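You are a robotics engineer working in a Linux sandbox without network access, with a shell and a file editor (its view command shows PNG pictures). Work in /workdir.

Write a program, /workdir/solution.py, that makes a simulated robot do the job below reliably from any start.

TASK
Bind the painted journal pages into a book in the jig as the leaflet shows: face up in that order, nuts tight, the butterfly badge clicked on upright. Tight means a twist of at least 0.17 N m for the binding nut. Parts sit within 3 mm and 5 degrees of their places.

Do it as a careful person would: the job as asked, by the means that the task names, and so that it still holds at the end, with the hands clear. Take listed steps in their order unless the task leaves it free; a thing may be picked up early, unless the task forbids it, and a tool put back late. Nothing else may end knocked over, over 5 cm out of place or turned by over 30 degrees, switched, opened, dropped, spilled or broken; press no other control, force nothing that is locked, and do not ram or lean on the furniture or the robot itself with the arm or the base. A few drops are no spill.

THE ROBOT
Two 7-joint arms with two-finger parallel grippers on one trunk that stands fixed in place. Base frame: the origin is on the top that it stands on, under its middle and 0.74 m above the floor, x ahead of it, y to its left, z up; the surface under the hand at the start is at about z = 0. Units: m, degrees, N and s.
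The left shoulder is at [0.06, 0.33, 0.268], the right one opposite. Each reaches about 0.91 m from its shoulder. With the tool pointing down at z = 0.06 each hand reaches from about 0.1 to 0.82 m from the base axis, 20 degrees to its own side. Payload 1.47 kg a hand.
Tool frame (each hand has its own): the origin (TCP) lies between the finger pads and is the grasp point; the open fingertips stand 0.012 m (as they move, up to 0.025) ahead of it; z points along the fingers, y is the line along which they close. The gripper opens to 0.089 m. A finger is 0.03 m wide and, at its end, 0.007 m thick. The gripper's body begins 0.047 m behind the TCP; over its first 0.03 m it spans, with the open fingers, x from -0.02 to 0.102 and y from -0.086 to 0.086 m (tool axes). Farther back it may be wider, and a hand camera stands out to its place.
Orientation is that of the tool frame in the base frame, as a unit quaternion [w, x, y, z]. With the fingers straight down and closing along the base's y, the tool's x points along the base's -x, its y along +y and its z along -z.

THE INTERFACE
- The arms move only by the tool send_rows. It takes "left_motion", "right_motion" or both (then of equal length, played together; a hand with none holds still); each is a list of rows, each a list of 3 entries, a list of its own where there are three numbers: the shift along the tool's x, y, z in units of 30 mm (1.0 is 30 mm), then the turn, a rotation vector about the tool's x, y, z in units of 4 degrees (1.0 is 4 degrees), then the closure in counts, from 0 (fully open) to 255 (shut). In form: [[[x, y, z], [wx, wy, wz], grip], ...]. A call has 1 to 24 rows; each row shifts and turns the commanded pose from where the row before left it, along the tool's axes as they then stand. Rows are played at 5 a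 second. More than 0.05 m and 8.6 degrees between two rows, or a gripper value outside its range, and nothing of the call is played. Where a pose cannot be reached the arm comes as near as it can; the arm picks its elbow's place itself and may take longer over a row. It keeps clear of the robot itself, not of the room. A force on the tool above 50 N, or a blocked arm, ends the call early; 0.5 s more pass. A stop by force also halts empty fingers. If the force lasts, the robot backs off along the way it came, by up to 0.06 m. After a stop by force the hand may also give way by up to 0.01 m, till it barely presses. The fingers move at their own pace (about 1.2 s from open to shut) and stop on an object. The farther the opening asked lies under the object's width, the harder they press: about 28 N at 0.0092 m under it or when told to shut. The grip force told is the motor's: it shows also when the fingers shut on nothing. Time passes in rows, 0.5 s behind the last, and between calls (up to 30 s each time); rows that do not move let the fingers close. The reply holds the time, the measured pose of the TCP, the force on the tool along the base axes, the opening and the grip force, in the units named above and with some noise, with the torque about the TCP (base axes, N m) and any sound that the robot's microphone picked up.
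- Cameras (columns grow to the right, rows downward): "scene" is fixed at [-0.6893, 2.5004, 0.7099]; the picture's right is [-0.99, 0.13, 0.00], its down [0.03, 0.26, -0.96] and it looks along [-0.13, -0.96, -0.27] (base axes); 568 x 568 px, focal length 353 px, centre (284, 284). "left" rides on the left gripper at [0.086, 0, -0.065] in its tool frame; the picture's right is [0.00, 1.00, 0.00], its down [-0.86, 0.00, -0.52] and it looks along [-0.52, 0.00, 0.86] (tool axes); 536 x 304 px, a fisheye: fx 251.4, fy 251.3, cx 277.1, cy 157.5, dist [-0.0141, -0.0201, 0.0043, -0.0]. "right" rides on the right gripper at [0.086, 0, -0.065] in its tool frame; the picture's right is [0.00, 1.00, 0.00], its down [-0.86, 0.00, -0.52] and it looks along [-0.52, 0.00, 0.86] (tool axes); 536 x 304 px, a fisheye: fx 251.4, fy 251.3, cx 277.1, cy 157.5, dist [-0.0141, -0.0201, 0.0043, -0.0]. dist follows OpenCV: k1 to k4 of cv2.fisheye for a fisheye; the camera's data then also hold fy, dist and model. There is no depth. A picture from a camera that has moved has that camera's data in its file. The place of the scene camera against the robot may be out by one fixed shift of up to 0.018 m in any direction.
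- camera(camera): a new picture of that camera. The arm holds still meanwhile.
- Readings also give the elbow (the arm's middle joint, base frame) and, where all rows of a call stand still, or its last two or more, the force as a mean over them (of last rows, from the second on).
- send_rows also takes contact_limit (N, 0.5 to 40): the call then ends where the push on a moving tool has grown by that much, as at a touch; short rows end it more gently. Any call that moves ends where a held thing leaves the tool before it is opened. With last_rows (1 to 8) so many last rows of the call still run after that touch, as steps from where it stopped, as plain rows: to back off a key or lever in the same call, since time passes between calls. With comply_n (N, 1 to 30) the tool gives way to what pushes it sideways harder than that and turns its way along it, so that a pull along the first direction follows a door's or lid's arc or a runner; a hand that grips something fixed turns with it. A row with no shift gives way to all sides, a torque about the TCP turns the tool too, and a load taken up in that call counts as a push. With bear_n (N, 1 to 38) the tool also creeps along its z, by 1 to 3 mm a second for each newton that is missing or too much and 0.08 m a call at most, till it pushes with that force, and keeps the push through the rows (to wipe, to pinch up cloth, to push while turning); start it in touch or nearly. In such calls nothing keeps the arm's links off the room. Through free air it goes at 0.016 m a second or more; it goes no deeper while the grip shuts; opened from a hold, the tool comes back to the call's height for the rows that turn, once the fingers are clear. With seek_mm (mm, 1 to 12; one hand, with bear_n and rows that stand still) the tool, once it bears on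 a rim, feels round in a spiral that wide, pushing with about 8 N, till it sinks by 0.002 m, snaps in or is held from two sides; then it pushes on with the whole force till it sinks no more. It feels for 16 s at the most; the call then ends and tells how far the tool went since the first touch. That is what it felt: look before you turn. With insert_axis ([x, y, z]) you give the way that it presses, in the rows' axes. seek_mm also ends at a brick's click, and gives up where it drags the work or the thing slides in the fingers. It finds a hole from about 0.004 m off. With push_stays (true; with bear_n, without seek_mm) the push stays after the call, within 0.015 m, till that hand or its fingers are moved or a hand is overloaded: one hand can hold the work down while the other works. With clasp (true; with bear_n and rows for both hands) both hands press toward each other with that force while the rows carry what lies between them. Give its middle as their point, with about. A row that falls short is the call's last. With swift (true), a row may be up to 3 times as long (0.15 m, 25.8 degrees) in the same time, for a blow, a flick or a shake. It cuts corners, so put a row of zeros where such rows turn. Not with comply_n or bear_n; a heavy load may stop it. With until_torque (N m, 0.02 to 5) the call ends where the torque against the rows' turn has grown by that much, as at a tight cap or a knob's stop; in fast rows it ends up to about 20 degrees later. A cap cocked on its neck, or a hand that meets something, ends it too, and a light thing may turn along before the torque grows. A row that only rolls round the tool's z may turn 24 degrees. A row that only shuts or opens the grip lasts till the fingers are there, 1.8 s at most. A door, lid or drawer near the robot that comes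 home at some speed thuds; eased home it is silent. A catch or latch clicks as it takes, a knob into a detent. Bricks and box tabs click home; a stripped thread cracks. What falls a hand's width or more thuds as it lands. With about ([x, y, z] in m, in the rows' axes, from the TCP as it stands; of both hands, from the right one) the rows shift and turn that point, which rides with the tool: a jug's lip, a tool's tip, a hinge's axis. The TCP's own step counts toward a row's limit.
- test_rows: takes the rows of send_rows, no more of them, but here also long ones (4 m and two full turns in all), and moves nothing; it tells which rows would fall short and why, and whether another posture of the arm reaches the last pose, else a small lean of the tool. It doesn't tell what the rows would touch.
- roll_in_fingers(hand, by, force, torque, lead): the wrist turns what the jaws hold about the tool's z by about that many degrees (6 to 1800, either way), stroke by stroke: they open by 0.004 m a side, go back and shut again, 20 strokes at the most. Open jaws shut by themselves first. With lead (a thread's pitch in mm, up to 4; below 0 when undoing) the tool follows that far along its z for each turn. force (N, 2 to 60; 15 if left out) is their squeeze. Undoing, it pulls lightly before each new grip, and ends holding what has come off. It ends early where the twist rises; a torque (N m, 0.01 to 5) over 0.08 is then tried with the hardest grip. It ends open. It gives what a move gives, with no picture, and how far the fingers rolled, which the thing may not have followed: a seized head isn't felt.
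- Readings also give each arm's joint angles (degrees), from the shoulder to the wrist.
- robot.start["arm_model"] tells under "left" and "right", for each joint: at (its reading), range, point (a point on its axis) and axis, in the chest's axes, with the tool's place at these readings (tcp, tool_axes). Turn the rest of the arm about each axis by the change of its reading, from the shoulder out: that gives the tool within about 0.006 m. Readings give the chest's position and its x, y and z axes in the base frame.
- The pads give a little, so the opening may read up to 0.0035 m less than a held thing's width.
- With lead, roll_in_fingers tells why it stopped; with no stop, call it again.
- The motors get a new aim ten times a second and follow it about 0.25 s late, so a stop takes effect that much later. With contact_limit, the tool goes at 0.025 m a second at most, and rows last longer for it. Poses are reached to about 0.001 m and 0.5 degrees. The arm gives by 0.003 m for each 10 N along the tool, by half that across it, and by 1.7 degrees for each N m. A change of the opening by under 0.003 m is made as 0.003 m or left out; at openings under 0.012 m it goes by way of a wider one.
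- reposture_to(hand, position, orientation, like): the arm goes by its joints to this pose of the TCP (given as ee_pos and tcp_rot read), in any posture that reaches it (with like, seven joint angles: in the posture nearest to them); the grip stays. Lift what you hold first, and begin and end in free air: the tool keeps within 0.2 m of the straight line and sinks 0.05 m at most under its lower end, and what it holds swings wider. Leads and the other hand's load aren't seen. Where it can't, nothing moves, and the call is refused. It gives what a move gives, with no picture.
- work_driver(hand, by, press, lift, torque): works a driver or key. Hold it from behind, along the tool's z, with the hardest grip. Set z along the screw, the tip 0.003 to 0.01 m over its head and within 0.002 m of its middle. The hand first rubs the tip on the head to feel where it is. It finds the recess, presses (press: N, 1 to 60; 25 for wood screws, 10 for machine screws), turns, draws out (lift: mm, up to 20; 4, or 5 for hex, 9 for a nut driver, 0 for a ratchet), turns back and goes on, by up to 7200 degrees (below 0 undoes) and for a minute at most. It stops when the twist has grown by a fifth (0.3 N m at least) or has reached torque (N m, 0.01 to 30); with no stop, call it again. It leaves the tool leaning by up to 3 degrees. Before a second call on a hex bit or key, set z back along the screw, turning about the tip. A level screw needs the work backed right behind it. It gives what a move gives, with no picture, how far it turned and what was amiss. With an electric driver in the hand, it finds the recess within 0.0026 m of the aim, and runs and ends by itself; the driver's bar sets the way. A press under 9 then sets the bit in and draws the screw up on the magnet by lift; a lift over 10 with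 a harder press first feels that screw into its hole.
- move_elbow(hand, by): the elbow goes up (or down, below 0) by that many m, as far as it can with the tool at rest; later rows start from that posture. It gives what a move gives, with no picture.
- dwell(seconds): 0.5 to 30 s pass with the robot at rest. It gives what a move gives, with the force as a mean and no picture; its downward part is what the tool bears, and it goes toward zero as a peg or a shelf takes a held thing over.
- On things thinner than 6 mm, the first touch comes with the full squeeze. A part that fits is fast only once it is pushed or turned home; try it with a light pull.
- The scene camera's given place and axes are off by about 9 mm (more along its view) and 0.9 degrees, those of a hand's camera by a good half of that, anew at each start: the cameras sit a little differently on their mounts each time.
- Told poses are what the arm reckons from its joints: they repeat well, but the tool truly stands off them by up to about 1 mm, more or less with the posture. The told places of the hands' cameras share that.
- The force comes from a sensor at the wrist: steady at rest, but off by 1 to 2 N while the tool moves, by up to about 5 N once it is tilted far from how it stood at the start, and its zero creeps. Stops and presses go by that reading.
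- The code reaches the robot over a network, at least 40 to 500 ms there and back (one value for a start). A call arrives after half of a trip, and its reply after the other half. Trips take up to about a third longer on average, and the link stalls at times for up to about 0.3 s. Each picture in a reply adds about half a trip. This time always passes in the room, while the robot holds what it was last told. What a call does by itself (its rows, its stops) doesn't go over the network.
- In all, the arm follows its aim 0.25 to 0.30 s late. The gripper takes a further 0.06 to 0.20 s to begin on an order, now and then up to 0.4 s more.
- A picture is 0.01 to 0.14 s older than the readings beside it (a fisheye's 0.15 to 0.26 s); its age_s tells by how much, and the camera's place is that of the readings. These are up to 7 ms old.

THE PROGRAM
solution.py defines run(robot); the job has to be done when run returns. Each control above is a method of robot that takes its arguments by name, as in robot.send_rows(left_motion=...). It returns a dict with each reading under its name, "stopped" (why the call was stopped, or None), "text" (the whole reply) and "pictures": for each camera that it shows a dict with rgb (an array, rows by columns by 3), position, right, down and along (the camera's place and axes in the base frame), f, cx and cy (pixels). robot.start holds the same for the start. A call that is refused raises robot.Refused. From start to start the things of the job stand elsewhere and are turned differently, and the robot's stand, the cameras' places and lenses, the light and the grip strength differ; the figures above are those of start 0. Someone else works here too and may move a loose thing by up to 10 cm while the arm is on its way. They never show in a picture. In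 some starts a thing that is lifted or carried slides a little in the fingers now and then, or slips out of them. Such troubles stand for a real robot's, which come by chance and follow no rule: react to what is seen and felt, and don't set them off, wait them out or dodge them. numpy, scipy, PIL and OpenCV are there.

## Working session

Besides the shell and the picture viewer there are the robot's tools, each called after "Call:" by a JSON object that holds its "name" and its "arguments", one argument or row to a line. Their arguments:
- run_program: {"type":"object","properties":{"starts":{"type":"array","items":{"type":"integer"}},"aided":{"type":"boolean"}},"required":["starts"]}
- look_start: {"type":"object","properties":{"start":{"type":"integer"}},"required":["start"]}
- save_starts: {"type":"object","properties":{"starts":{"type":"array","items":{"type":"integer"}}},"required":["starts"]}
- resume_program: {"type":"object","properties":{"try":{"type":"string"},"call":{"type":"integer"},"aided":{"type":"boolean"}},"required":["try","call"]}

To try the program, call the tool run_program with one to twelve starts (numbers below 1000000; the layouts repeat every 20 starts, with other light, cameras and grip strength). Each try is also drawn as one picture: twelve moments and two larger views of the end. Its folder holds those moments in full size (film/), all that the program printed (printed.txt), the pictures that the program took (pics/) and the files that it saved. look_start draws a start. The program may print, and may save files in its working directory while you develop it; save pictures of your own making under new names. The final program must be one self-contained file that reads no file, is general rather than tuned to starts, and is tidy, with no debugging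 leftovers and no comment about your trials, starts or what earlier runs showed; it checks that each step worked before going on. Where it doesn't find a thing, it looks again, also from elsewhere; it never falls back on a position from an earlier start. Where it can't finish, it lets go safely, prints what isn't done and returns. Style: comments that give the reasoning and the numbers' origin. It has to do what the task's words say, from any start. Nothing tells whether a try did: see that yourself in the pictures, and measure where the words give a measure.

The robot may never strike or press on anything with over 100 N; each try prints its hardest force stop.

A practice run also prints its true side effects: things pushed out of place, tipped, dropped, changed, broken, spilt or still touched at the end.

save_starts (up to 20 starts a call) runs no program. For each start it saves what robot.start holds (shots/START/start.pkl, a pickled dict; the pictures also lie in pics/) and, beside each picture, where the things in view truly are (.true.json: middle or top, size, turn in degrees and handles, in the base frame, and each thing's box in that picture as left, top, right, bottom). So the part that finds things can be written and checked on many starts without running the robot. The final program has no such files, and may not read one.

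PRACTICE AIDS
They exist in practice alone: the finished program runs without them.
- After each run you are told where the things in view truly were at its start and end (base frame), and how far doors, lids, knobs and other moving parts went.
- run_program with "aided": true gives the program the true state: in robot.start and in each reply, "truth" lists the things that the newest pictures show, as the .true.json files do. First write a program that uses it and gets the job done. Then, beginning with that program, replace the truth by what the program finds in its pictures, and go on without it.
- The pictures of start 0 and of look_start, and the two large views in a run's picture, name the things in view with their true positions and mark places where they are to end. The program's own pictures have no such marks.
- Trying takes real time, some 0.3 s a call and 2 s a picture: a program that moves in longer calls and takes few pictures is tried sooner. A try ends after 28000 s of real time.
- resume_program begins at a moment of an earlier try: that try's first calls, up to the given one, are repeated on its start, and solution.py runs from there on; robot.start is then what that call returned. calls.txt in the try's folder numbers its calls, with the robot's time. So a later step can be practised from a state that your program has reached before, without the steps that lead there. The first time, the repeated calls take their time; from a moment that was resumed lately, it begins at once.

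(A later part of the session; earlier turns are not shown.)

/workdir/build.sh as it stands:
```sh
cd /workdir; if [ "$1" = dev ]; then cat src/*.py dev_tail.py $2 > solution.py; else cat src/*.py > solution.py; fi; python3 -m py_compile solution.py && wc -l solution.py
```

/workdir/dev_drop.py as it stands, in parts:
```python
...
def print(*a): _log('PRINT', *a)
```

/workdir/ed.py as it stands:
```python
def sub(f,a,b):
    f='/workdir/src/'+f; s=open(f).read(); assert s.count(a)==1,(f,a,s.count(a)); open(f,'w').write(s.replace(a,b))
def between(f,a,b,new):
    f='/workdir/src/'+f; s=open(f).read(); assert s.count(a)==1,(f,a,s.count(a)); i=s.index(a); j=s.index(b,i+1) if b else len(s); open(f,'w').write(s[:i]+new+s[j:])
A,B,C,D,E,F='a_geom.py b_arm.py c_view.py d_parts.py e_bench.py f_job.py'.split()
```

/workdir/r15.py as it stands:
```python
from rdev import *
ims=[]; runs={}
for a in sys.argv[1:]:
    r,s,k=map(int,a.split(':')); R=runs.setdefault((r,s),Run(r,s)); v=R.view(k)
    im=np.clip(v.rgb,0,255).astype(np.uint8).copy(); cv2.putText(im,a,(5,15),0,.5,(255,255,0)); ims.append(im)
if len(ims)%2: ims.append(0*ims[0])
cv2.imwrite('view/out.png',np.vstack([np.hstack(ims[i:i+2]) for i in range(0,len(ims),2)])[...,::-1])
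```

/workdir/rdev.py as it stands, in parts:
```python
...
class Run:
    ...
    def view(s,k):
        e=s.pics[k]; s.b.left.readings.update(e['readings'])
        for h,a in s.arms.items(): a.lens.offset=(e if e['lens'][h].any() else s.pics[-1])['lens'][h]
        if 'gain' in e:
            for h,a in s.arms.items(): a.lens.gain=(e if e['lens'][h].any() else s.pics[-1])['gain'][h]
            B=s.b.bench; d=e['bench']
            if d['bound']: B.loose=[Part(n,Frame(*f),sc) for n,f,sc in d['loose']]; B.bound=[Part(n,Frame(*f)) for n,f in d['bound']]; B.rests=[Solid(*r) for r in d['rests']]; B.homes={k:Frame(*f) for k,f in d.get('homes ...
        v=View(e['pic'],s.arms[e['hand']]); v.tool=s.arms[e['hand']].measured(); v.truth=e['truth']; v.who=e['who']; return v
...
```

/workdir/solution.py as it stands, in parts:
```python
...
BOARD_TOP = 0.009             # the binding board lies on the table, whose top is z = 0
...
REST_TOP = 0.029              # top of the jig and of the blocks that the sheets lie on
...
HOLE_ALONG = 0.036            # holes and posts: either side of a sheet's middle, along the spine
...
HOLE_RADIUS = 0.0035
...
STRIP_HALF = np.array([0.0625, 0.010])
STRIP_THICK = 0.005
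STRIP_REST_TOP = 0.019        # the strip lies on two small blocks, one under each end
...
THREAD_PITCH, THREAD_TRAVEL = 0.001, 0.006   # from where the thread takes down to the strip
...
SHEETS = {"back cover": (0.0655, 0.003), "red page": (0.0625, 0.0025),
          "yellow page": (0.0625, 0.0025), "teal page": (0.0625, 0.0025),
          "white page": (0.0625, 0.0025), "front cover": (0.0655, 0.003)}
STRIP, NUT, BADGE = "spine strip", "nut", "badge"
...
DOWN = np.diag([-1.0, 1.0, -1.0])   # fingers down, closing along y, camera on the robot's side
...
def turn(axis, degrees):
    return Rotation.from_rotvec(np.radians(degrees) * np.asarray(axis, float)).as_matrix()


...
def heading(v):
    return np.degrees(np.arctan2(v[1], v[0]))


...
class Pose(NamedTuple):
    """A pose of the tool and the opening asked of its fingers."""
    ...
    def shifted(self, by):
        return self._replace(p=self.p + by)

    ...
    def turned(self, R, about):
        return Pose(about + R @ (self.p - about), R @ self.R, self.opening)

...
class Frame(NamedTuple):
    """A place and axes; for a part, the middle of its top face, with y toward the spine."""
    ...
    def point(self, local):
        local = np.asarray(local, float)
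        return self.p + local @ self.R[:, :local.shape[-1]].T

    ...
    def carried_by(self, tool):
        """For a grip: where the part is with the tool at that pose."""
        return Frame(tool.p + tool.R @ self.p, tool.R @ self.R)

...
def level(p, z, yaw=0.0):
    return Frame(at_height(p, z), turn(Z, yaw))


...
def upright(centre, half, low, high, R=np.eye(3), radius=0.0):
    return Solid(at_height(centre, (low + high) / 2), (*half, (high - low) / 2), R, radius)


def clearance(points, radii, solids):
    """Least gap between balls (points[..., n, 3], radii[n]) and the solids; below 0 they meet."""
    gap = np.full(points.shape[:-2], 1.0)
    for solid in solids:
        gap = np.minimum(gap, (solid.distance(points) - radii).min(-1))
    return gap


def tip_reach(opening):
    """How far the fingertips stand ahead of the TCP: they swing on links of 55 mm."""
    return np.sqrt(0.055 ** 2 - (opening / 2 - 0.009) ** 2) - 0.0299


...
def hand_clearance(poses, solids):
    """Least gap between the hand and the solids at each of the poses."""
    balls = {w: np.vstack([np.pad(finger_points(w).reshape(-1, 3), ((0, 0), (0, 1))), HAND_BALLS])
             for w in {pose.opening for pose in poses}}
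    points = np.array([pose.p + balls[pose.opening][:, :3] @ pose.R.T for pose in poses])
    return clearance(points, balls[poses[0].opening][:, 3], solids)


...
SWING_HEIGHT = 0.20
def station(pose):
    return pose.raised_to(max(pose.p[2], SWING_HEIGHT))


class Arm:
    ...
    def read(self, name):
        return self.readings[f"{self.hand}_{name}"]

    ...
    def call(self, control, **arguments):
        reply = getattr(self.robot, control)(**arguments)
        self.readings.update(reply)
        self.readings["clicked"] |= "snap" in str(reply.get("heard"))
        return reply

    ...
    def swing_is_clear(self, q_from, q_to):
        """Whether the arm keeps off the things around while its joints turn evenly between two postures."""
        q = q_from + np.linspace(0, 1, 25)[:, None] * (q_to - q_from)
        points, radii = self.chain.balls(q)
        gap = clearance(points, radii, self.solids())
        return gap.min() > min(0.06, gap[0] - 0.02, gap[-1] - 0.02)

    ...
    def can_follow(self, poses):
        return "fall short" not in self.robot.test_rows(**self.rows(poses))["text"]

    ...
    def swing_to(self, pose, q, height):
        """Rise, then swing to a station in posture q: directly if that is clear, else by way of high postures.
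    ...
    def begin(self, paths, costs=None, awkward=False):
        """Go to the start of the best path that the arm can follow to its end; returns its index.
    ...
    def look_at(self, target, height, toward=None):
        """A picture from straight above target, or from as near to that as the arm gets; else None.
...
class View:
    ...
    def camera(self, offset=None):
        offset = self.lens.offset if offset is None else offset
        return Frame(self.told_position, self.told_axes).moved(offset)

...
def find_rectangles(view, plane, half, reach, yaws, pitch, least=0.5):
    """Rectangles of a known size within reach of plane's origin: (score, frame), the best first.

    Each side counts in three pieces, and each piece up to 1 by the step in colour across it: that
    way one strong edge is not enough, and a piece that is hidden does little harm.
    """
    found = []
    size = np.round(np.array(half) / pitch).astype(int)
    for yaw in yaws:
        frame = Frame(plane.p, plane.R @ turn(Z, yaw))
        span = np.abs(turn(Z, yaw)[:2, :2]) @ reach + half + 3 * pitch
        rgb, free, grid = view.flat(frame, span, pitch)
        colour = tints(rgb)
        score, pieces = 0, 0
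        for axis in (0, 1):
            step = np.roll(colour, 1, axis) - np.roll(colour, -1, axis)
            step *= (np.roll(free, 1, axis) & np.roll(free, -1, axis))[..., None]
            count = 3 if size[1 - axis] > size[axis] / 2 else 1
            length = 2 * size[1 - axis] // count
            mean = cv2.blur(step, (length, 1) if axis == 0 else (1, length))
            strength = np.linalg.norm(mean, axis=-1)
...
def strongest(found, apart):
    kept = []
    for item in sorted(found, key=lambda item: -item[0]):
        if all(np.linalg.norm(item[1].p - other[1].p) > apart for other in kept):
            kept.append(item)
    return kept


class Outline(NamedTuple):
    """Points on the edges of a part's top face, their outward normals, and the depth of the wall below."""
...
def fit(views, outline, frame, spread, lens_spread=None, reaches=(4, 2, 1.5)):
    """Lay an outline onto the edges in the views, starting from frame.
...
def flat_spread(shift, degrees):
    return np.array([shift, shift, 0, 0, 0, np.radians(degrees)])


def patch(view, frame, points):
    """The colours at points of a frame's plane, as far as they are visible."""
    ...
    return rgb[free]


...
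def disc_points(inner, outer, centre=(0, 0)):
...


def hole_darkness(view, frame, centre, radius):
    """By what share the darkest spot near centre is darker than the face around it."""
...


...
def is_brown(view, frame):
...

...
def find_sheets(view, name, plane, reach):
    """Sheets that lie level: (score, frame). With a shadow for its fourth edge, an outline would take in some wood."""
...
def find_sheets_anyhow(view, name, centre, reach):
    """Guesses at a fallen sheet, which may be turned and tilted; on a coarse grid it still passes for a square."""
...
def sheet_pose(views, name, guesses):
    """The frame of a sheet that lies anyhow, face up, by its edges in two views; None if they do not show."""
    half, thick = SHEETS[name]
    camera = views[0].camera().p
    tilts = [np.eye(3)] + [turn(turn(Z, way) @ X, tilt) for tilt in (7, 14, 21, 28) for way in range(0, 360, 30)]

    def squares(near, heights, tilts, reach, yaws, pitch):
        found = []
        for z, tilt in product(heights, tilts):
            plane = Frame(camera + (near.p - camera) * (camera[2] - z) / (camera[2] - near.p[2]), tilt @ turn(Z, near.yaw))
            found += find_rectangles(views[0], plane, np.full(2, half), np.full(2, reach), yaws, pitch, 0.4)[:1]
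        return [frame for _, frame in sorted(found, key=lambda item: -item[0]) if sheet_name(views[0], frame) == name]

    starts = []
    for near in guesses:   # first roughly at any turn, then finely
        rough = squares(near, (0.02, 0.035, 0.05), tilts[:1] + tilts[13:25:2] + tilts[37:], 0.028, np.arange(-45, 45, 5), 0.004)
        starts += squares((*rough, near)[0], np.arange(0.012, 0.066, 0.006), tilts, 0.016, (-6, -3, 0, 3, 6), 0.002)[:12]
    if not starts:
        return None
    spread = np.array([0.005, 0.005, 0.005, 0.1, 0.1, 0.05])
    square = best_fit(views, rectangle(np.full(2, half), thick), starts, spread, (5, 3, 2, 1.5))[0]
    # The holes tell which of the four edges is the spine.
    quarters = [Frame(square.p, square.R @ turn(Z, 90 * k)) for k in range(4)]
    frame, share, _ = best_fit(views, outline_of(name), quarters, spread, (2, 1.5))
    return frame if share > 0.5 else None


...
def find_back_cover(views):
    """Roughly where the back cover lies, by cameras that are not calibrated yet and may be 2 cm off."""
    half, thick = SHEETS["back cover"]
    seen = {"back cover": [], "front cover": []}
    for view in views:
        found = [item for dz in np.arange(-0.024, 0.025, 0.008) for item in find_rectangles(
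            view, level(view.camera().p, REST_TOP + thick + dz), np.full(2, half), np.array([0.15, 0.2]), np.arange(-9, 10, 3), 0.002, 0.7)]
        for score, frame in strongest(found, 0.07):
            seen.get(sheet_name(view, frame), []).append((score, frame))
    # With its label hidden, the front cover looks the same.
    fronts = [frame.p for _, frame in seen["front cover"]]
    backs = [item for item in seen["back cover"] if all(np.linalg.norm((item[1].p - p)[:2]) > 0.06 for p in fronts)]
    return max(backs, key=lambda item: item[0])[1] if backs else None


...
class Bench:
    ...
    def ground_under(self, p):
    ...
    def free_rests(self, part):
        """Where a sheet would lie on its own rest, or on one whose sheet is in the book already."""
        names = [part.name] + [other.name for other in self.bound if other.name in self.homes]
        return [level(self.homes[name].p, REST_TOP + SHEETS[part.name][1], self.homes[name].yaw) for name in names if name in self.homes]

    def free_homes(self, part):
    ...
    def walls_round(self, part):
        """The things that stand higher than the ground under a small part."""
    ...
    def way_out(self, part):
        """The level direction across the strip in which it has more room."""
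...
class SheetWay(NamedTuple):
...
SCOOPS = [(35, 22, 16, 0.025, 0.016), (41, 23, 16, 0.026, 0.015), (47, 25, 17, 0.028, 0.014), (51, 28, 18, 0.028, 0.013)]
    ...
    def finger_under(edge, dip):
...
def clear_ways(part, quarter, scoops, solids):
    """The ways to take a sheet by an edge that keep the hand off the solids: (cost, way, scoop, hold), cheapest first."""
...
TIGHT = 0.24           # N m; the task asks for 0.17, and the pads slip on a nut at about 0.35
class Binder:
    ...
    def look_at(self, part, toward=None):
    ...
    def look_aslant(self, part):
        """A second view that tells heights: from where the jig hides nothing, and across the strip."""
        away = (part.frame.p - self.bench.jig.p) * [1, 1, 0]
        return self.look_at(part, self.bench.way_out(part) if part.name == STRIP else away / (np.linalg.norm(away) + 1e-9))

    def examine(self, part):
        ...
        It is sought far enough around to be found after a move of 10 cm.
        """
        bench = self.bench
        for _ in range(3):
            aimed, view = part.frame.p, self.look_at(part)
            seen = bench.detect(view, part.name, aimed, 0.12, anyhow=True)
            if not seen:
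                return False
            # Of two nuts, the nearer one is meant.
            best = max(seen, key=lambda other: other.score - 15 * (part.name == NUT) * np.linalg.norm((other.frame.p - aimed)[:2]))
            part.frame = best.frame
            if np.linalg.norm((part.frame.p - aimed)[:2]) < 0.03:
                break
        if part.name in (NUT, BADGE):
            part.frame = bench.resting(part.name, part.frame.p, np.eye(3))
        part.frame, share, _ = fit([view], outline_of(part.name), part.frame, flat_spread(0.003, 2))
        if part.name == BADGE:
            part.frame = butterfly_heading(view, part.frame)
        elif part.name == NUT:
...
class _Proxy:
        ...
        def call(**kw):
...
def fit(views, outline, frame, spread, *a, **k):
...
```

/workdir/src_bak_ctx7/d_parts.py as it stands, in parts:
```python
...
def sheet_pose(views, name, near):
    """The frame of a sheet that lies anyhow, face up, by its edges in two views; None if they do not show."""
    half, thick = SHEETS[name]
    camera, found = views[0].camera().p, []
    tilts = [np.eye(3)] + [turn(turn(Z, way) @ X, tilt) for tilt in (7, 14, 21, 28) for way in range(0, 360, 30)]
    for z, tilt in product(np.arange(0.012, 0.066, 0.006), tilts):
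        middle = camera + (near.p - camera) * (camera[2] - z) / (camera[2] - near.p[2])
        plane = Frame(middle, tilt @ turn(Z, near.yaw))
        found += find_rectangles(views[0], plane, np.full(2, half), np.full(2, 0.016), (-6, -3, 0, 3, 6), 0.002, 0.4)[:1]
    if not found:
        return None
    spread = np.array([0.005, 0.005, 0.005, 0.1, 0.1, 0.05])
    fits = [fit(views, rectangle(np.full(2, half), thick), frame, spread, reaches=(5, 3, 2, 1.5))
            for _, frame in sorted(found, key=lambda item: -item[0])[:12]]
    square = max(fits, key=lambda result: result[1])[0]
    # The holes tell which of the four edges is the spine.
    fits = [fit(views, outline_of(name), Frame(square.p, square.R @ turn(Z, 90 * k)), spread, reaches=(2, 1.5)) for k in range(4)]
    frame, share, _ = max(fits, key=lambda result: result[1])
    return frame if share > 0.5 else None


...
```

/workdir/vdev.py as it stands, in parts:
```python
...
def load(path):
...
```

```bash
cd /workdir; grep -n "PRINT" runs/040_start238/log.txt | cut -c1-200; cat lg.sh; cat dev_tail.py | head -90
```

```text
76:  84  152.8 PRINT done find the jig and the parts
97: 107  190.4 PRINT   forced drop at 5/12
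150: 162  301.5 PRINT done lay the red page on the posts
173: 187  343.6 PRINT   forced drop at 1/15
241: 257  473.5 PRINT done lay the yellow page on the posts
264: 282  516.0 PRINT   forced drop at 5/15
290: 312  595.4 PRINT   the jaws did not shut on the teal page alone
312: 339  660.6 PRINT   there is no way to get a finger under the teal page
327: 356  720.3 PRINT   there is no way to get a finger under the teal page
342: 373  779.7 PRINT   there is no way to get a finger under the teal page
357: 390  839.4 PRINT   there is no way to get a finger under the teal page
358: 390  839.4 PRINT FAILED lay the teal page on the posts
# usage: lg.sh run start from to  (call numbers) [width]
awk -v a=$3 -v b=$4 '$1>=a && $1<=b' runs/$1_start$2/log.txt | sed -E "s/the commanded pose.*//; s/'head pan[^']*'(, )?//; s/\[\]//; s/  */ /g; s/<[a-z_]+//; s/send_r //; s/'contact_limit'/cl/; s/(\[|, | )(-?)0\./\1\2./g; s/, / /g" | cut -c1-${5:-170}


# ---- development logging (not part of the final program)
import pickle as _pickle, builtins as _builtins, sys as _sys, time as _time
np.set_printoptions(precision=4, suppress=True, linewidth=200)
_LOG = open('log.txt', 'w'); _STATE = dict(t=0, n=0, truth=[]); _PICS = []
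def _log(*a): _builtins.print('%4d %6.1f' % (_STATE['n'], _STATE['t']), *a, file=_LOG, flush=True)
def print(*a): _builtins.print('[%d]' % _STATE['t'], *a); _log('PRINT', *a)
def _caller():
    f = _sys._getframe(2); names = []
    while f:
        if isinstance(f.f_locals.get('self'), Binder) and f.f_code.co_name not in ('attempt',) and f.f_code.co_name[0] != '_': names.append(f.f_code.co_name)
        f = f.f_back
    return '<'.join(names[:2])
def _tr(t): return '%s %s y%s t%s z%s' % (t['name'][:6], t['centre'], t['yaw'], t['tilt'], t['foot_top_z'])
def _dump(B): return dict(loose=[(p.name, tuple(p.frame), p.score) for p in B.loose], bound=[(p.name, tuple(p.frame)) for p in B.bound], homes={k: tuple(p) for k, p in B.homes.items()}, rests=[(r.centre, r.half, r.R) for r in B.rests])
class _Proxy:
    def __init__(s, robot): s._r = robot; s.start = robot.start; s.Refused = robot.Refused; s.readings = dict(robot.start)
    def __getattr__(s, name):
        def call(**kw):
            _STATE['n'] += 1
            try: r = getattr(s._r, name)(**kw)
            except s.Refused as e: _log(_caller(), name, 'REFUSED', str(e)[:160]); raise
            s.readings.update(r); _STATE['t'] = r.get('time', _STATE['t'])
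            if 'truth' in r: _STATE['truth'] = [t for t in r['truth'] if 'yaw' in t]
            h = kw.get('hand') or kw.get('camera') or ('left' if 'left_motion' in kw else 'right')
            extra = [l for l in r['text'].split('\n') if l and not l.startswith(('left_', 'right_', 'time', 'chest', 'left joints', 'right joints', 'truth'))]
            R = s.readings
            if name == 'test_rows': _log(_caller(), name, r['text'][:200].replace('\n', ' ')) if 'fall short' in r['text'] else 0
            elif name == 'camera':
                _PICS.append(dict(n=_STATE['n'], who=_caller(), hand=h, pic=r['pictures'][h], truth=_STATE['truth'], readings={k: R[k] for k in R if k.startswith(('left', 'right'))},
                                  gain={a.hand: a.lens.gain.copy() for a in (_STATE['b'].left, _STATE['b'].right)}, bench=_dump(_STATE['b'].bench), lens={a.hand: a.lens.offset.copy() for a in (_STATE['b'].left, _STATE['b'].right)}))
                _log(_caller(), 'camera', h, '#%d' % (len(_PICS) - 1))
            elif name != 'dwell':
                _log(_caller(), name[:6], h[0], {k: v for k, v in kw.items() if k in ('contact_limit', 'bear_n', 'seek_mm')} or '', R[h + '_ee_pos'], 'w', R[h + '_grip_width'], 'F', R[h + '_force'],
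                     np.round(R[h + '_joint angles']).astype(int).tolist() if name[0] == 'r' or 'short' in r['text'] else '', extra or '')
            return r
        return call
_fit = fit
def fit(views, outline, frame, spread, *a, **k):
    r = _fit(views, outline, frame, spread, *a, **k); F = r[0]
    near = [t for t in _STATE['truth'] if np.linalg.norm(np.array(t['centre'][:2]) - F.p[:2]) < .012 and 'board' not in t['name']]
    near = sorted(near, key=lambda t: abs(t['centre'][2] - F.p[2] + .003))[:1]
    _log('    fit', _caller(), F.p, 'y%.1f tilt%.1f sh%.2f' % (F.yaw, np.degrees(np.arccos(min(1, F.R[2, 2]))), r[1]), '| TRUE' * len(near), *map(_tr, near))
    return r
_sp = sheet_pose
def sheet_pose(views, name, near):
    global fit
    keep, fit = fit, _fit
    try: F = _sp(views, name, near)
    finally: fit = keep
    t = [t for t in _STATE['truth'] if name.split()[0] in t['name']]
    _log('    pose', name, F and '%s y%.1f tilt%.1f' % (F.point([0, 0, -.00125]), F.yaw, np.degrees(np.arccos(min(1, F.R[2, 2])))), '| TRUE', *map(_tr, t))
    return F
_init = Binder.__init__
def _init2(self, robot): _STATE['b'] = self; _init(self, robot)
Binder.__init__ = _init2
_run = run
def run(robot):
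    try: _run(_Proxy(robot))
    finally:
        b = _STATE['b']
        _pickle.dump(dict(pics=_PICS, start={k: v for k, v in robot.start.items() if k != 'pictures'}, jig=b.bench.jig and tuple(b.bench.jig),
                          book={a.hand: f and tuple(f) for a, f in b.book.items()}), open('data.pkl', 'wb'))
```

```bash
cd /workdir; sh lg.sh 040 238 282 325 200; python3 - <<'EOF'
import pickle
d=pickle.load(open('/workdir/runs/040_start238/data.pkl','rb'))
for i,p in enumerate(d['pics']):
    if 282<=p['n']<=330: print(i,p['n'],p['who'],p['hand'])
EOF
```

```text
 282 516.0 bind_sheet r [.3205 .0402 .13] w .0 F [2.9 2.2 -.4] 
 282 516.0 PRINT forced drop at 5/15
 284 519.8 look_at r [.3201 .04 .2] w .0 F [3.4 2.0 -.6] 
 285 522.6 look_at repost r [.3175 .1038 .2005] w .0 F [1.2 -.2 -.3] [51 3 2 121 24 50 -82] 
 287 524.2 look_at r [.3178 .1037 .1412] w .0 F [1.2 -.2 .0] 
 288 526.6 look_at r [.3178 .1036 .1411] w .0888 F [1.3 -.1 -.2] 
 290 528.0 look_at camera right #42
 290 528.0 fit examine [.3018 .1455 .0315] y8.6 tilt0.0 sh0.23 | TRUE teal p [.297 .149 .032] y-81.0 t17 z[.009 .055]
 291 530.0 look_at r [.3176 .1036 .2006] w .0888 F [1.2 -.1 -.1] 
 292 532.0 look_at repost r [.3972 .1942 .2002] w .0888 F [.9 -.3 .0] [49 35 1 75 20 75 -106] 
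 294 533.5 look_at r [.3976 .1945 .1409] w .0888 F [1.4 -.4 .1] 
 296 534.9 look_at camera right #43
 296 534.9 pose teal page [.2967 .148 .0325] y10.5 tilt16.8 | TRUE teal p [.297 .149 .032] y-81.0 t17 z[.009 .055]
 297 560.0 take_sheet<> r [.3974 .1942 .1999] w .0888 F [1.0 -.2 -.3] 
 298 562.5 take_sheet<> repost r [.2827 .026 .4698] w .0888 F [1.2 .4 -.7] [47 -25 1 110 19 75 -105] 
 299 565.4 take_sheet<> repost r [.2791 -.5752 .3004] w .0888 F [.1 .0 .0] [-49 -30 1 132 0 77 -94] 
 301 566.8 take_sheet<> r [.2799 -.5744 .3005] w .0888 F [.1 .1 .0] 
 302 577.1 take_sheet<> repost l [.3627 .21 .1999] w .0888 F [.3 .4 1.3] [4 0 7 122 14 90 -76] 
 304 578.7 take_sheet<> l [.3631 .2105 .14] w .0888 F [.2 .3 1.4] 
 306 580.0 check_still_there camera left #44
 306 580.0 fit check_still_there [.2963 .1471 .0336] y9.5 tilt16.8 sh0.66 | TRUE teal p [.297 .149 .032] y-81.0 t17 z[.009 .055]
 307 582.8 take_sheet<> l [.3635 .2109 .0902] w .0281 F [.3 .2 1.6] 
 308 585.3 take_sheet<> l {cl: 5} [.3436 .2052 .0612] w .0281 F [.3 .1 1.2] 
 309 586.8 take_sheet<> l [.3283 .2057 .0977] w .0281 F [.1 .5 1.3] 
 310 588.5 take_sheet<> l [.3285 .2058 .0976] w .0 F [.6 .0 1.4] 
 311 590.1 withdraw l [.3285 .2058 .0976] w .0281 F [.4 .2 1.4] 
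 312 595.4 withdraw l [.363 .2112 .14] w .0281 F [.1 .3 1.3] 
 312 595.4 PRINT the jaws did not shut on the teal page alone
 313 596.8 look_at l [.3631 .2115 .2001] w .0281 F [.1 .3 1.3] 
 314 599.1 look_at repost l [.2795 .5752 .3] w .0281 F [-.3 .1 .1] [-50 -29 1 132 1 77 -94] 
 316 600.5 look_at l [.2803 .5753 .2998] w .0281 F [-.2 .0 .2] 
 317 603.9 look_at repost r [.3334 .074 .5524] w .0888 F [1.5 1.3 -1.0] [49 -25 0 110 24 51 -83] 
 318 605.7 look_at repost r [.3251 .0977 .1995] w .0888 F [1.2 .1 -.3] [48 3 3 121 24 51 -83] 
 320 607.3 look_at r [.3262 .0973 .1436] w .0888 F [1.3 .2 -.4] 
 322 608.7 look_at camera right #45
 323 611.1 look_at r [.3256 .0974 .1994] w .0888 F [1.3 .4 -.3] 
 324 612.4 look_at repost r [.2526 .0959 .1998] w .0888 F [1.1 .1 -.3] [51 -5 8 131 25 47 -77] 
42 290 look_at<examine right
43 296 look_at<look_aslant right
44 306 check_still_there<take_sheet left
45 322 look_at<examine right
46 328 look_at<examine right
```

```bash
cd /workdir; python3 r15.py 40:238:42 40:238:43 40:238:44 40:238:46
```

```text
(no output)
```

View /workdir/view/out.png

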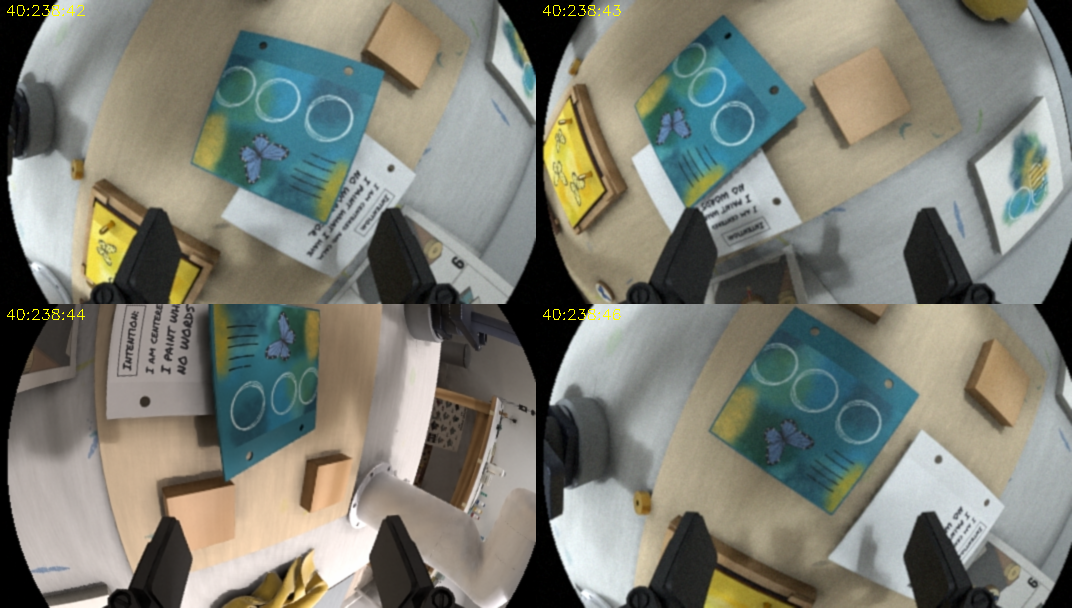

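```bash
cd /workdir; sh build.sh; python3 -m pyflakes solution.py 2>&1 | head; awk 'length>125{print FILENAME": "FNR": "length}' src/*.py | wc -l;  awk 'length>130{print FILENAME": "FNR": "length": "$0}' src/*.py; python3 - <<'EOF'
import ast,re
s=open('/workdir/solution.py').read()
t=ast.parse(s)
names=set()
for n in ast.walk(t):
    if isinstance(n,(ast.FunctionDef,ast.ClassDef)): names.add(n.name)
for n in t.body:
    if isinstance(n,ast.Assign):
        for x in ast.walk(n.targets[0]):
            if isinstance(x,ast.Name): names.add(x.id)
    if isinstance(n,(ast.Import,ast.ImportFrom)):
        for a in n.names: names.add(a.asname or a.name)
for n in sorted(names):
    if len(re.findall(r'\b'+re.escape(n)+r'\b',s))<2: print('unused',n)
EOF
head -5 solution.py; ls src
```

```text
2169 solution.py
python3.13: No module named pyflakes
20
src/d_parts.py: 34: 133:     wood = np.median(np.vstack([patch(view, level(cover.p, BOARD_TOP), disc_points(0.11, 0.125)) for view in views + more_views]), 0)
src/d_parts.py: 190: 134:     starts = [level(frame.p, ground + STRIP_THICK, frame.yaw) for ground in grounds if abs(ground + STRIP_THICK - frame.p[2]) < 0.005]
src/d_parts.py: 315: 140:             view, level(view.camera().p, REST_TOP + thick + dz), np.full(2, half), np.array([0.15, 0.2]), np.arange(-9, 10, 3), 0.002, 0.7)]
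src/e_bench.py: 94: 137:         return [level(self.homes[name].p, REST_TOP + SHEETS[part.name][1], self.homes[name].yaw) for name in names if name in self.homes]
src/e_bench.py: 113: 145:                 slides.append((np.linalg.norm(way - stroke) + 0.1 * np.linalg.norm(spot + stroke / 2), rest.point(spot), rest.R[:, :2] @ stroke))
src/e_bench.py: 196: 139:         return max((across, -across), key=lambda way: sum(clearance(line + far * way, 0, self.walls_round(part)) for far in (0.015, 0.03)))
src/f_job.py: 140: 131:             best = max(seen, key=lambda other: other.score - 15 * (part.name == NUT) * np.linalg.norm((other.frame.p - aimed)[:2]))
src/f_job.py: 161: 133:                 guesses = strongest([(best.score, best.frame), *find_sheets_anyhow(view, part.name, aimed, np.full(2, 0.12))], 0.025)
src/f_job.py: 513: 135:         gaps = hand_clearance([Pose(spot + tip_reach(0) * Z, turn(Z, yaws[0]) @ DOWN) for spot in spots], self.bench.walls_round(part))
src/f_job.py: 606: 132:         paths = [[grasp.shifted(0.04 * Z), grasp, *[grasp.turned(turn(Z, swing), grasp.p) for swing in swings]] for grasp in grasps]
unused __add__
from contextlib import suppress
from dataclasses import dataclass, field
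from functools import partial
from itertools import product
from typing import NamedTuple
a_geom.py
b_arm.py
c_view.py
d_parts.py
e_bench.py
f_job.py
```

```bash
cd /workdir; awk 'length>120{print FILENAME": "FNR": "length": "$0}' src/*.py
```

```text
src/a_geom.py: 259: 126:         return np.array([[way + swing, 10, -swing, 120, *wrist, roll] for swing, wrist in kinds for roll in (-90, 90)], float)
src/b_arm.py: 136: 125:             return (np.linalg.norm(points[:, :, None] - others[:, None], axis=-1) - radii[:, None] - other_radii).min((1, 2))
src/b_arm.py: 206: 124:         """Rise to height z. An arm that is too folded, too stretched or under the other one goes aslant, or aside first."""
src/b_arm.py: 231: 122:         costs = np.array([[i < k and self.swing_is_clear(a, b) and 200 + np.abs(a - b).sum() for k, b in enumerate(stops)]
src/b_arm.py: 246: 127:         if not any(self.swing_to(station(path[0]), q, height) for height in (SWING_HEIGHT, 0.35)) or not self.can_follow(path):
src/d_parts.py: 34: 133:     wood = np.median(np.vstack([patch(view, level(cover.p, BOARD_TOP), disc_points(0.11, 0.125)) for view in views + more_views]), 0)
src/d_parts.py: 45: 125:     spot, face = (patch(view, frame, disc_points(*span, centre)) for span in ((0, radius), (radius + 0.003, radius + 0.005)))
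src/d_parts.py: 173: 129:     angles = (range(0, 360, 5), range(0, 91, 5), [0]) if name == NUT else (range(-10, 11), range(-40, 41, 2), range(-80, 91, 10))
src/d_parts.py: 190: 134:     starts = [level(frame.p, ground + STRIP_THICK, frame.yaw) for ground in grounds if abs(ground + STRIP_THICK - frame.p[2]) < 0.005]
src/d_parts.py: 213: 124:     return [(score + max(0, min(hole_darkness(view, frame, (x, 0), HOLE_RADIUS) for x in (-HOLE_ALONG, HOLE_ALONG))), frame)
src/d_parts.py: 214: 124:             for score, frame in find_rectangles(view, plane, STRIP_HALF, reach, yaws, pitch, 0.55) if is_brown(view, frame)]
src/d_parts.py: 247: 123:             plane = Frame(camera + (near.p - camera) * (camera[2] - z) / (camera[2] - near.p[2]), tilt @ turn(Z, near.yaw))
src/d_parts.py: 253: 128:         rough = squares(near, (0.02, 0.035, 0.05), tilts[:1] + tilts[13:25:2] + tilts[37:], 0.028, np.arange(-45, 45, 5), 0.004)
src/d_parts.py: 254: 121:         starts += squares((*rough, near)[0], np.arange(0.012, 0.066, 0.006), tilts, 0.016, (-6, -3, 0, 3, 6), 0.002)[:12]
src/d_parts.py: 276: 130:         frame, share, _ = fit([view], Outline(*[column[far] for column in rims]), start, flat_spread(0.002, 1), reaches=(4, 3, 2))
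src/d_parts.py: 315: 140:             view, level(view.camera().p, REST_TOP + thick + dz), np.full(2, half), np.array([0.15, 0.2]), np.arange(-9, 10, 3), 0.002, 0.7)]
src/e_bench.py: 89: 125:             self.rests += [upright(frame.point([x, 0]), (0.005, 0.016), 0, STRIP_REST_TOP, frame.R) for x in (-0.043, 0.043)]
src/e_bench.py: 94: 137:         return [level(self.homes[name].p, REST_TOP + SHEETS[part.name][1], self.homes[name].yaw) for name in names if name in self.homes]
src/e_bench.py: 113: 145:                 slides.append((np.linalg.norm(way - stroke) + 0.1 * np.linalg.norm(spot + stroke / 2), rest.point(spot), rest.R[:, :2] @ stroke))
src/e_bench.py: 146: 125:             found = [item for item in find_sheets(view, name, level(centre, REST_TOP + SHEETS[name][1], self.jig.yaw), reach)
src/e_bench.py: 163: 121:                           if -0.007 < self.ground_under(frame.p) - ground < 0.007 or self.on_board_edge(frame.p, ground)]
src/e_bench.py: 196: 139:         return max((across, -across), key=lambda way: sum(clearance(line + far * way, 0, self.walls_round(part)) for far in (0.015, 0.03)))
src/e_bench.py: 230: 121: SCOOPS = [(35, 22, 16, 0.025, 0.016), (41, 23, 16, 0.026, 0.015), (47, 25, 17, 0.028, 0.014), (51, 28, 18, 0.028, 0.013)]
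src/e_bench.py: 231: 127: TIGHT_SCOOPS = [(55, 42, 34, 0.028, 0.013), (37, 26, 20, 0.022, 0.010), (58, 42, 34, 0.026, 0.009), (38, 30, 24, 0.020, 0.006)]
src/e_bench.py: 244: 129:     opening = max(opening, (depth * np.sin(np.radians(steep)) + 0.0075) / max(np.cos(np.radians(steep)), 0.3))   # clears its top
src/e_bench.py: 256: 122:     arc = [finger_under(edge + sheet.R @ (lever * (Y - turn(X, -tip * s) @ Y) + 0.003 * s * Y), steep + (dip - steep) * s)
src/e_bench.py: 263: 122:     """The ways to take a sheet by an edge that keep the hand off the solids: (cost, way, scoop, hold), cheapest first."""
src/f_job.py: 55: 128:         if arm.begin([[Pose(centre, turn(Z, first + 90 * k) @ DOWN) for k in range(4)] for first in range(0, 360, 30)]) is None:
src/f_job.py: 93: 122:         turns = [book.R @ turn(Z, yaw) @ turn(X, -lean) @ turn(Z, 90) @ DOWN for yaw in (0, -15, 15) for lean in (22, 12)]
src/f_job.py: 126: 123:         return self.look_at(part, self.bench.way_out(part) if part.name == STRIP else away / (np.linalg.norm(away) + 1e-9))
src/f_job.py: 140: 131:             best = max(seen, key=lambda other: other.score - 15 * (part.name == NUT) * np.linalg.norm((other.frame.p - aimed)[:2]))
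src/f_job.py: 161: 133:                 guesses = strongest([(best.score, best.frame), *find_sheets_anyhow(view, part.name, aimed, np.full(2, 0.12))], 0.025)
src/f_job.py: 223: 128:             for (cost, way, scoop, hold), home in product(clear_ways(part, quarter, SCOOPS + TIGHT_SCOOPS, solids)[:30], homes):
src/f_job.py: 466: 129:         starts = [Frame(centred.p + [dx, 0, dz], centred.R).carried_by(tool) for dx, dz in product((0, -0.003, 0.003), repeat=2)]
src/f_job.py: 513: 135:         gaps = hand_clearance([Pose(spot + tip_reach(0) * Z, turn(Z, yaws[0]) @ DOWN) for spot in spots], self.bench.walls_round(part))
src/f_job.py: 606: 132:         paths = [[grasp.shifted(0.04 * Z), grasp, *[grasp.turned(turn(Z, swing), grasp.p) for swing in swings]] for grasp in grasps]
src/f_job.py: 621: 121:             reply = arm.call("roll_in_fingers", hand=arm.hand, by=1800, force=15, torque=TIGHT, lead=1000 * THREAD_PITCH)
```

```bash
cd /workdir; cat > e41.py <<'EOF'
from ed import *
sub(A, 'from contextlib import suppress\n', '''"""Bind the journal in the jig: pages, front cover, spine strip, two nuts and the butterfly badge.

Both hand cameras survey the board and are calibrated on the back cover. The right hand scoops each
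sheet up by its faces and lowers it onto the posts while the left camera watches. The small parts are
taken from above. Each step is checked by sight or touch, and is begun anew if it did not work.
"""
from contextlib import suppress
''')
sub(A, '''        return np.array([[way + swing, 10, -swing, 120, *wrist, roll] for swing, wrist in kinds for roll in (-90, 90)], float)
''', '''        return np.array([[way + swing, 10, -swing, 120, *wrist, roll]
                         for swing, wrist in kinds for roll in (-90, 90)], float)
''')
sub(B, '''            return (np.linalg.norm(points[:, :, None] - others[:, None], axis=-1) - radii[:, None] - other_radii).min((1, 2))
''', '''            apart = np.linalg.norm(points[:, :, None] - others[:, None], axis=-1)
            return (apart - radii[:, None] - other_radii).min((1, 2))
''')
sub(B, '''"""Rise to height z. An arm that is too folded, too stretched or under the other one goes aslant, or aside first."""''',
 '''"""Rise to height z. An arm that is too folded, too stretched or under the other one also goes aside."""''')
sub(B, '''        costs = np.array([[i < k and self.swing_is_clear(a, b) and 200 + np.abs(a - b).sum() for k, b in enumerate(stops)]
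                          for i, a in enumerate(stops)], float)   # 0: no way between the two
''', '''        costs = np.array([[i < k and self.swing_is_clear(a, b) and 200 + np.abs(a - b).sum()
                           for k, b in enumerate(stops)] for i, a in enumerate(stops)], float)   # 0: no way
''')
sub(B, '''        if not any(self.swing_to(station(path[0]), q, height) for height in (SWING_HEIGHT, 0.35)) or not self.can_follow(path):
''', '''        there = any(self.swing_to(station(path[0]), q, height) for height in (SWING_HEIGHT, 0.35))
        if not (there and self.can_follow(path)):
''')
sub(D, '''    wood = np.median(np.vstack([patch(view, level(cover.p, BOARD_TOP), disc_points(0.11, 0.125)) for view in views + more_views]), 0)
''', '''    board, ring = level(cover.p, BOARD_TOP), disc_points(0.11, 0.125)
    wood = np.median(np.vstack([patch(view, board, ring) for view in views + more_views]), 0)
''')
sub(D, '''    spot, face = (patch(view, frame, disc_points(*span, centre)) for span in ((0, radius), (radius + 0.003, radius + 0.005)))
''', '''    spot = patch(view, frame, disc_points(0, radius, centre))
    face = patch(view, frame, disc_points(radius + 0.003, radius + 0.005, centre))
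''')
sub(D, '''    angles = (range(0, 360, 5), range(0, 91, 5), [0]) if name == NUT else (range(-10, 11), range(-40, 41, 2), range(-80, 91, 10))
''', '''    angles = {NUT: (range(0, 360, 5), range(0, 91, 5), [0]),
              STRIP: (range(-10, 11), range(-40, 41, 2), range(-80, 91, 10))}[name]
''')
sub(D, '''    starts = [level(frame.p, ground + STRIP_THICK, frame.yaw) for ground in grounds if abs(ground + STRIP_THICK - frame.p[2]) < 0.005]
''', '''    tops = [ground + STRIP_THICK for ground in grounds]
    starts = [level(frame.p, top, frame.yaw) for top in tops if abs(top - frame.p[2]) < 0.005]
''')
sub(D, '''    return [(score + max(0, min(hole_darkness(view, frame, (x, 0), HOLE_RADIUS) for x in (-HOLE_ALONG, HOLE_ALONG))), frame)
            for score, frame in find_rectangles(view, plane, STRIP_HALF, reach, yaws, pitch, 0.55) if is_brown(view, frame)]
''', '''    found = []
    for score, frame in find_rectangles(view, plane, STRIP_HALF, reach, yaws, pitch, 0.55):
        if is_brown(view, frame):
            dark = min(hole_darkness(view, frame, (x, 0), HOLE_RADIUS) for x in (-HOLE_ALONG, HOLE_ALONG))
            found.append((score + max(dark, 0), frame))
    return found
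''')
sub(D, '''            plane = Frame(camera + (near.p - camera) * (camera[2] - z) / (camera[2] - near.p[2]), tilt @ turn(Z, near.yaw))
''', '''            middle = camera + (near.p - camera) * (camera[2] - z) / (camera[2] - near.p[2])
            plane = Frame(middle, tilt @ turn(Z, near.yaw))
''')
sub(D, '''        rough = squares(near, (0.02, 0.035, 0.05), tilts[:1] + tilts[13:25:2] + tilts[37:], 0.028, np.arange(-45, 45, 5), 0.004)
        starts += squares((*rough, near)[0], np.arange(0.012, 0.066, 0.006), tilts, 0.016, (-6, -3, 0, 3, 6), 0.002)[:12]
''', '''        rough = squares(near, (0.02, 0.035, 0.05), few_tilts, 0.028, range(-45, 45, 5), 0.004)
        starts += squares((*rough, near)[0], np.arange(0.012, 0.066, 0.006), tilts, 0.016, range(-6, 7, 3), 0.002)[:12]
''')
sub(D, '''for tilt in (7, 14, 21, 28) for way in range(0, 360, 30)]
''', '''for tilt in (7, 14, 21, 28) for way in range(0, 360, 30)]
    few_tilts = tilts[:1] + tilts[13:25:2] + tilts[37:]
''')
sub(D, '''        frame, share, _ = fit([view], Outline(*[column[far] for column in rims]), start, flat_spread(0.002, 1), reaches=(4, 3, 2))
''', '''        far_sides = Outline(*[column[far] for column in rims])
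        frame, share, _ = fit([view], far_sides, start, flat_spread(0.002, 1), reaches=(4, 3, 2))
''')
sub(D, '''        found = [item for dz in np.arange(-0.024, 0.025, 0.008) for item in find_rectangles(
            view, level(view.camera().p, REST_TOP + thick + dz), np.full(2, half), np.array([0.15, 0.2]), np.arange(-9, 10, 3), 0.002, 0.7)]
''', '''        planes = [level(view.camera().p, REST_TOP + thick + dz) for dz in np.arange(-0.024, 0.025, 0.008)]
        found = [item for plane in planes for item in find_rectangles(
            view, plane, np.full(2, half), np.array([0.15, 0.2]), range(-9, 10, 3), 0.002, 0.7)]
''')
sub(E, '''            self.rests += [upright(frame.point([x, 0]), (0.005, 0.016), 0, STRIP_REST_TOP, frame.R) for x in (-0.043, 0.043)]
''', '''            self.rests += [upright(frame.point([x, 0]), (0.005, 0.016), 0, STRIP_REST_TOP, frame.R)
                           for x in (-0.043, 0.043)]
''')
sub(E, '''        names = [part.name] + [other.name for other in self.bound if other.name in self.homes]
        return [level(self.homes[name].p, REST_TOP + SHEETS[part.name][1], self.homes[name].yaw) for name in names if name in self.homes]
''', '''        homes = [self.homes[other.name] for other in (part, *self.bound) if other.name in self.homes]
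        return [level(home.p, REST_TOP + SHEETS[part.name][1], home.yaw) for home in homes]
''')
sub(E, '''                slides.append((np.linalg.norm(way - stroke) + 0.1 * np.linalg.norm(spot + stroke / 2), rest.point(spot), rest.R[:, :2] @ stroke))
''', '''                cost = np.linalg.norm(way - stroke) + 0.1 * np.linalg.norm(spot + stroke / 2)
                slides.append((cost, rest.point(spot), rest.R[:, :2] @ stroke))
''')
sub(E, '''            found = [item for item in find_sheets(view, name, level(centre, REST_TOP + SHEETS[name][1], self.jig.yaw), reach)
                     if self.ground_under(item[1].p) > 0]
''', '''            plane = level(centre, REST_TOP + SHEETS[name][1], self.jig.yaw)
            found = [item for item in find_sheets(view, name, plane, reach) if self.ground_under(item[1].p) > 0]
''')
sub(E, 'if -0.007 < self.ground_under(frame.p) - ground < 0.007 or', 'if abs(self.ground_under(frame.p) - ground) < 0.007 or')
sub(E, '''        return max((across, -across), key=lambda way: sum(clearance(line + far * way, 0, self.walls_round(part)) for far in (0.015, 0.03)))
''', '''        walls = self.walls_round(part)
        return max((across, -across), key=lambda way: sum(clearance(line + d * way, 0, walls) for d in (0.015, 0.03)))
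''')
sub(E, '''SCOOPS = [(35, 22, 16, 0.025, 0.016), (41, 23, 16, 0.026, 0.015), (47, 25, 17, 0.028, 0.014), (51, 28, 18, 0.028, 0.013)]
TIGHT_SCOOPS = [(55, 42, 34, 0.028, 0.013), (37, 26, 20, 0.022, 0.010), (58, 42, 34, 0.026, 0.009), (38, 30, 24, 0.020, 0.006)]
''', '''SCOOPS = [(35, 22, 16, 0.025, 0.016), (41, 23, 16, 0.026, 0.015),
          (47, 25, 17, 0.028, 0.014), (51, 28, 18, 0.028, 0.013)]
TIGHT_SCOOPS = [(55, 42, 34, 0.028, 0.013), (37, 26, 20, 0.022, 0.010),
                (58, 42, 34, 0.026, 0.009), (38, 30, 24, 0.020, 0.006)]
''')
sub(E, '''    opening = max(opening, (depth * np.sin(np.radians(steep)) + 0.0075) / max(np.cos(np.radians(steep)), 0.3))   # clears its top
''', '''    # The upper finger has to clear the sheet's top.
    opening = max(opening, (depth * np.sin(np.radians(steep)) + 0.0075) / max(np.cos(np.radians(steep)), 0.3))
''')
sub(E, '''    arc = [finger_under(edge + sheet.R @ (lever * (Y - turn(X, -tip * s) @ Y) + 0.003 * s * Y), steep + (dip - steep) * s)
           for s in (1 / 3, 2 / 3, 1)]
''', '''    arc = [finger_under(edge + sheet.R @ (lever * (Y - turn(X, -tip * s) @ Y) + 0.003 * s * Y),
                        steep + (dip - steep) * s) for s in (1 / 3, 2 / 3, 1)]
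''')
sub(E, '''"""The ways to take a sheet by an edge that keep the hand off the solids: (cost, way, scoop, hold), cheapest first."""''',
 '''"""Ways to take a sheet by an edge that keep the hand off the solids: (cost, way, scoop, hold), cheapest first."""''')
sub(F, '''        if arm.begin([[Pose(centre, turn(Z, first + 90 * k) @ DOWN) for k in range(4)] for first in range(0, 360, 30)]) is None:
''', '''        rolls = [[Pose(centre, turn(Z, first + 90 * k) @ DOWN) for k in range(4)] for first in range(0, 360, 30)]
        if arm.begin(rolls) is None:
''')
sub(F, '''        turns = [book.R @ turn(Z, yaw) @ turn(X, -lean) @ turn(Z, 90) @ DOWN for yaw in (0, -15, 15) for lean in (22, 12)]
''', '''        turns = [book.R @ turn(Z, yaw) @ turn(X, -lean) @ turn(Z, 90) @ DOWN
                 for yaw in (0, -15, 15) for lean in (22, 12)]
''')
sub(F, '''        away = (part.frame.p - self.bench.jig.p) * [1, 1, 0]
        return self.look_at(part, self.bench.way_out(part) if part.name == STRIP else away / (np.linalg.norm(away) + 1e-9))
''', '''        away = turn(Z, heading(part.frame.p - self.bench.jig.p)) @ X
        return self.look_at(part, self.bench.way_out(part) if part.name == STRIP else away)
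''')
sub(F, '''            # Of two nuts, the nearer one is meant.
            best = max(seen, key=lambda other: other.score - 15 * (part.name == NUT) * np.linalg.norm((other.frame.p - aimed)[:2]))
''', '''            nearness = 15 * (part.name == NUT)   # of two nuts, the nearer one is meant
            best = max(seen, key=lambda other: other.score - nearness * np.linalg.norm((other.frame.p - aimed)[:2]))
''')
sub(F, '''                guesses = strongest([(best.score, best.frame), *find_sheets_anyhow(view, part.name, aimed, np.full(2, 0.12))], 0.025)
''', '''                guesses = find_sheets_anyhow(view, part.name, aimed, np.full(2, 0.12))
                guesses = strongest([(best.score, best.frame), *guesses], 0.025)
''')
sub(F, '''            for (cost, way, scoop, hold), home in product(clear_ways(part, quarter, SCOOPS + TIGHT_SCOOPS, solids)[:30], homes):
''', '''            takings = clear_ways(part, quarter, SCOOPS + TIGHT_SCOOPS, solids)[:30]
            for (cost, way, scoop, hold), home in product(takings, homes):
''')
sub(F, '''        starts = [Frame(centred.p + [dx, 0, dz], centred.R).carried_by(tool) for dx, dz in product((0, -0.003, 0.003), repeat=2)]
''', '''        starts = [Frame(centred.p + [dx, 0, dz], centred.R).carried_by(tool)
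                  for dx, dz in product((0, -0.003, 0.003), repeat=2)]
''')
sub(F, '''        gaps = hand_clearance([Pose(spot + tip_reach(0) * Z, turn(Z, yaws[0]) @ DOWN) for spot in spots], self.bench.walls_round(part))
''', '''        touches = [Pose(spot + tip_reach(0) * Z, turn(Z, yaws[0]) @ DOWN) for spot in spots]
        gaps = hand_clearance(touches, self.bench.walls_round(part))
''')
sub(F, '''        paths = [[grasp.shifted(0.04 * Z), grasp, *[grasp.turned(turn(Z, swing), grasp.p) for swing in swings]] for grasp in grasps]
''', '''        paths = [[grasp.shifted(0.04 * Z), grasp, *[grasp.turned(turn(Z, swing), grasp.p) for swing in swings]]
                 for grasp in grasps]
''')
sub(F, '''            reply = arm.call("roll_in_fingers", hand=arm.hand, by=1800, force=15, torque=TIGHT, lead=1000 * THREAD_PITCH)
''', '''            reply = arm.call("roll_in_fingers", hand=arm.hand, by=1800, force=15, torque=TIGHT,
                             lead=1000 * THREAD_PITCH)
''')
EOF
python3 e41.py; awk 'length>120{print FILENAME": "FNR": "length": "$0}' src/*.py; sh build.sh; grep -n -i "truth\|debug\|_log\|open(" solution.py
```

```text
2204 solution.py
1776:                self.bring_into_the_open(other)
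1987:    def bring_into_the_open(self, part):
2027:            self.bring_into_the_open(part)
```

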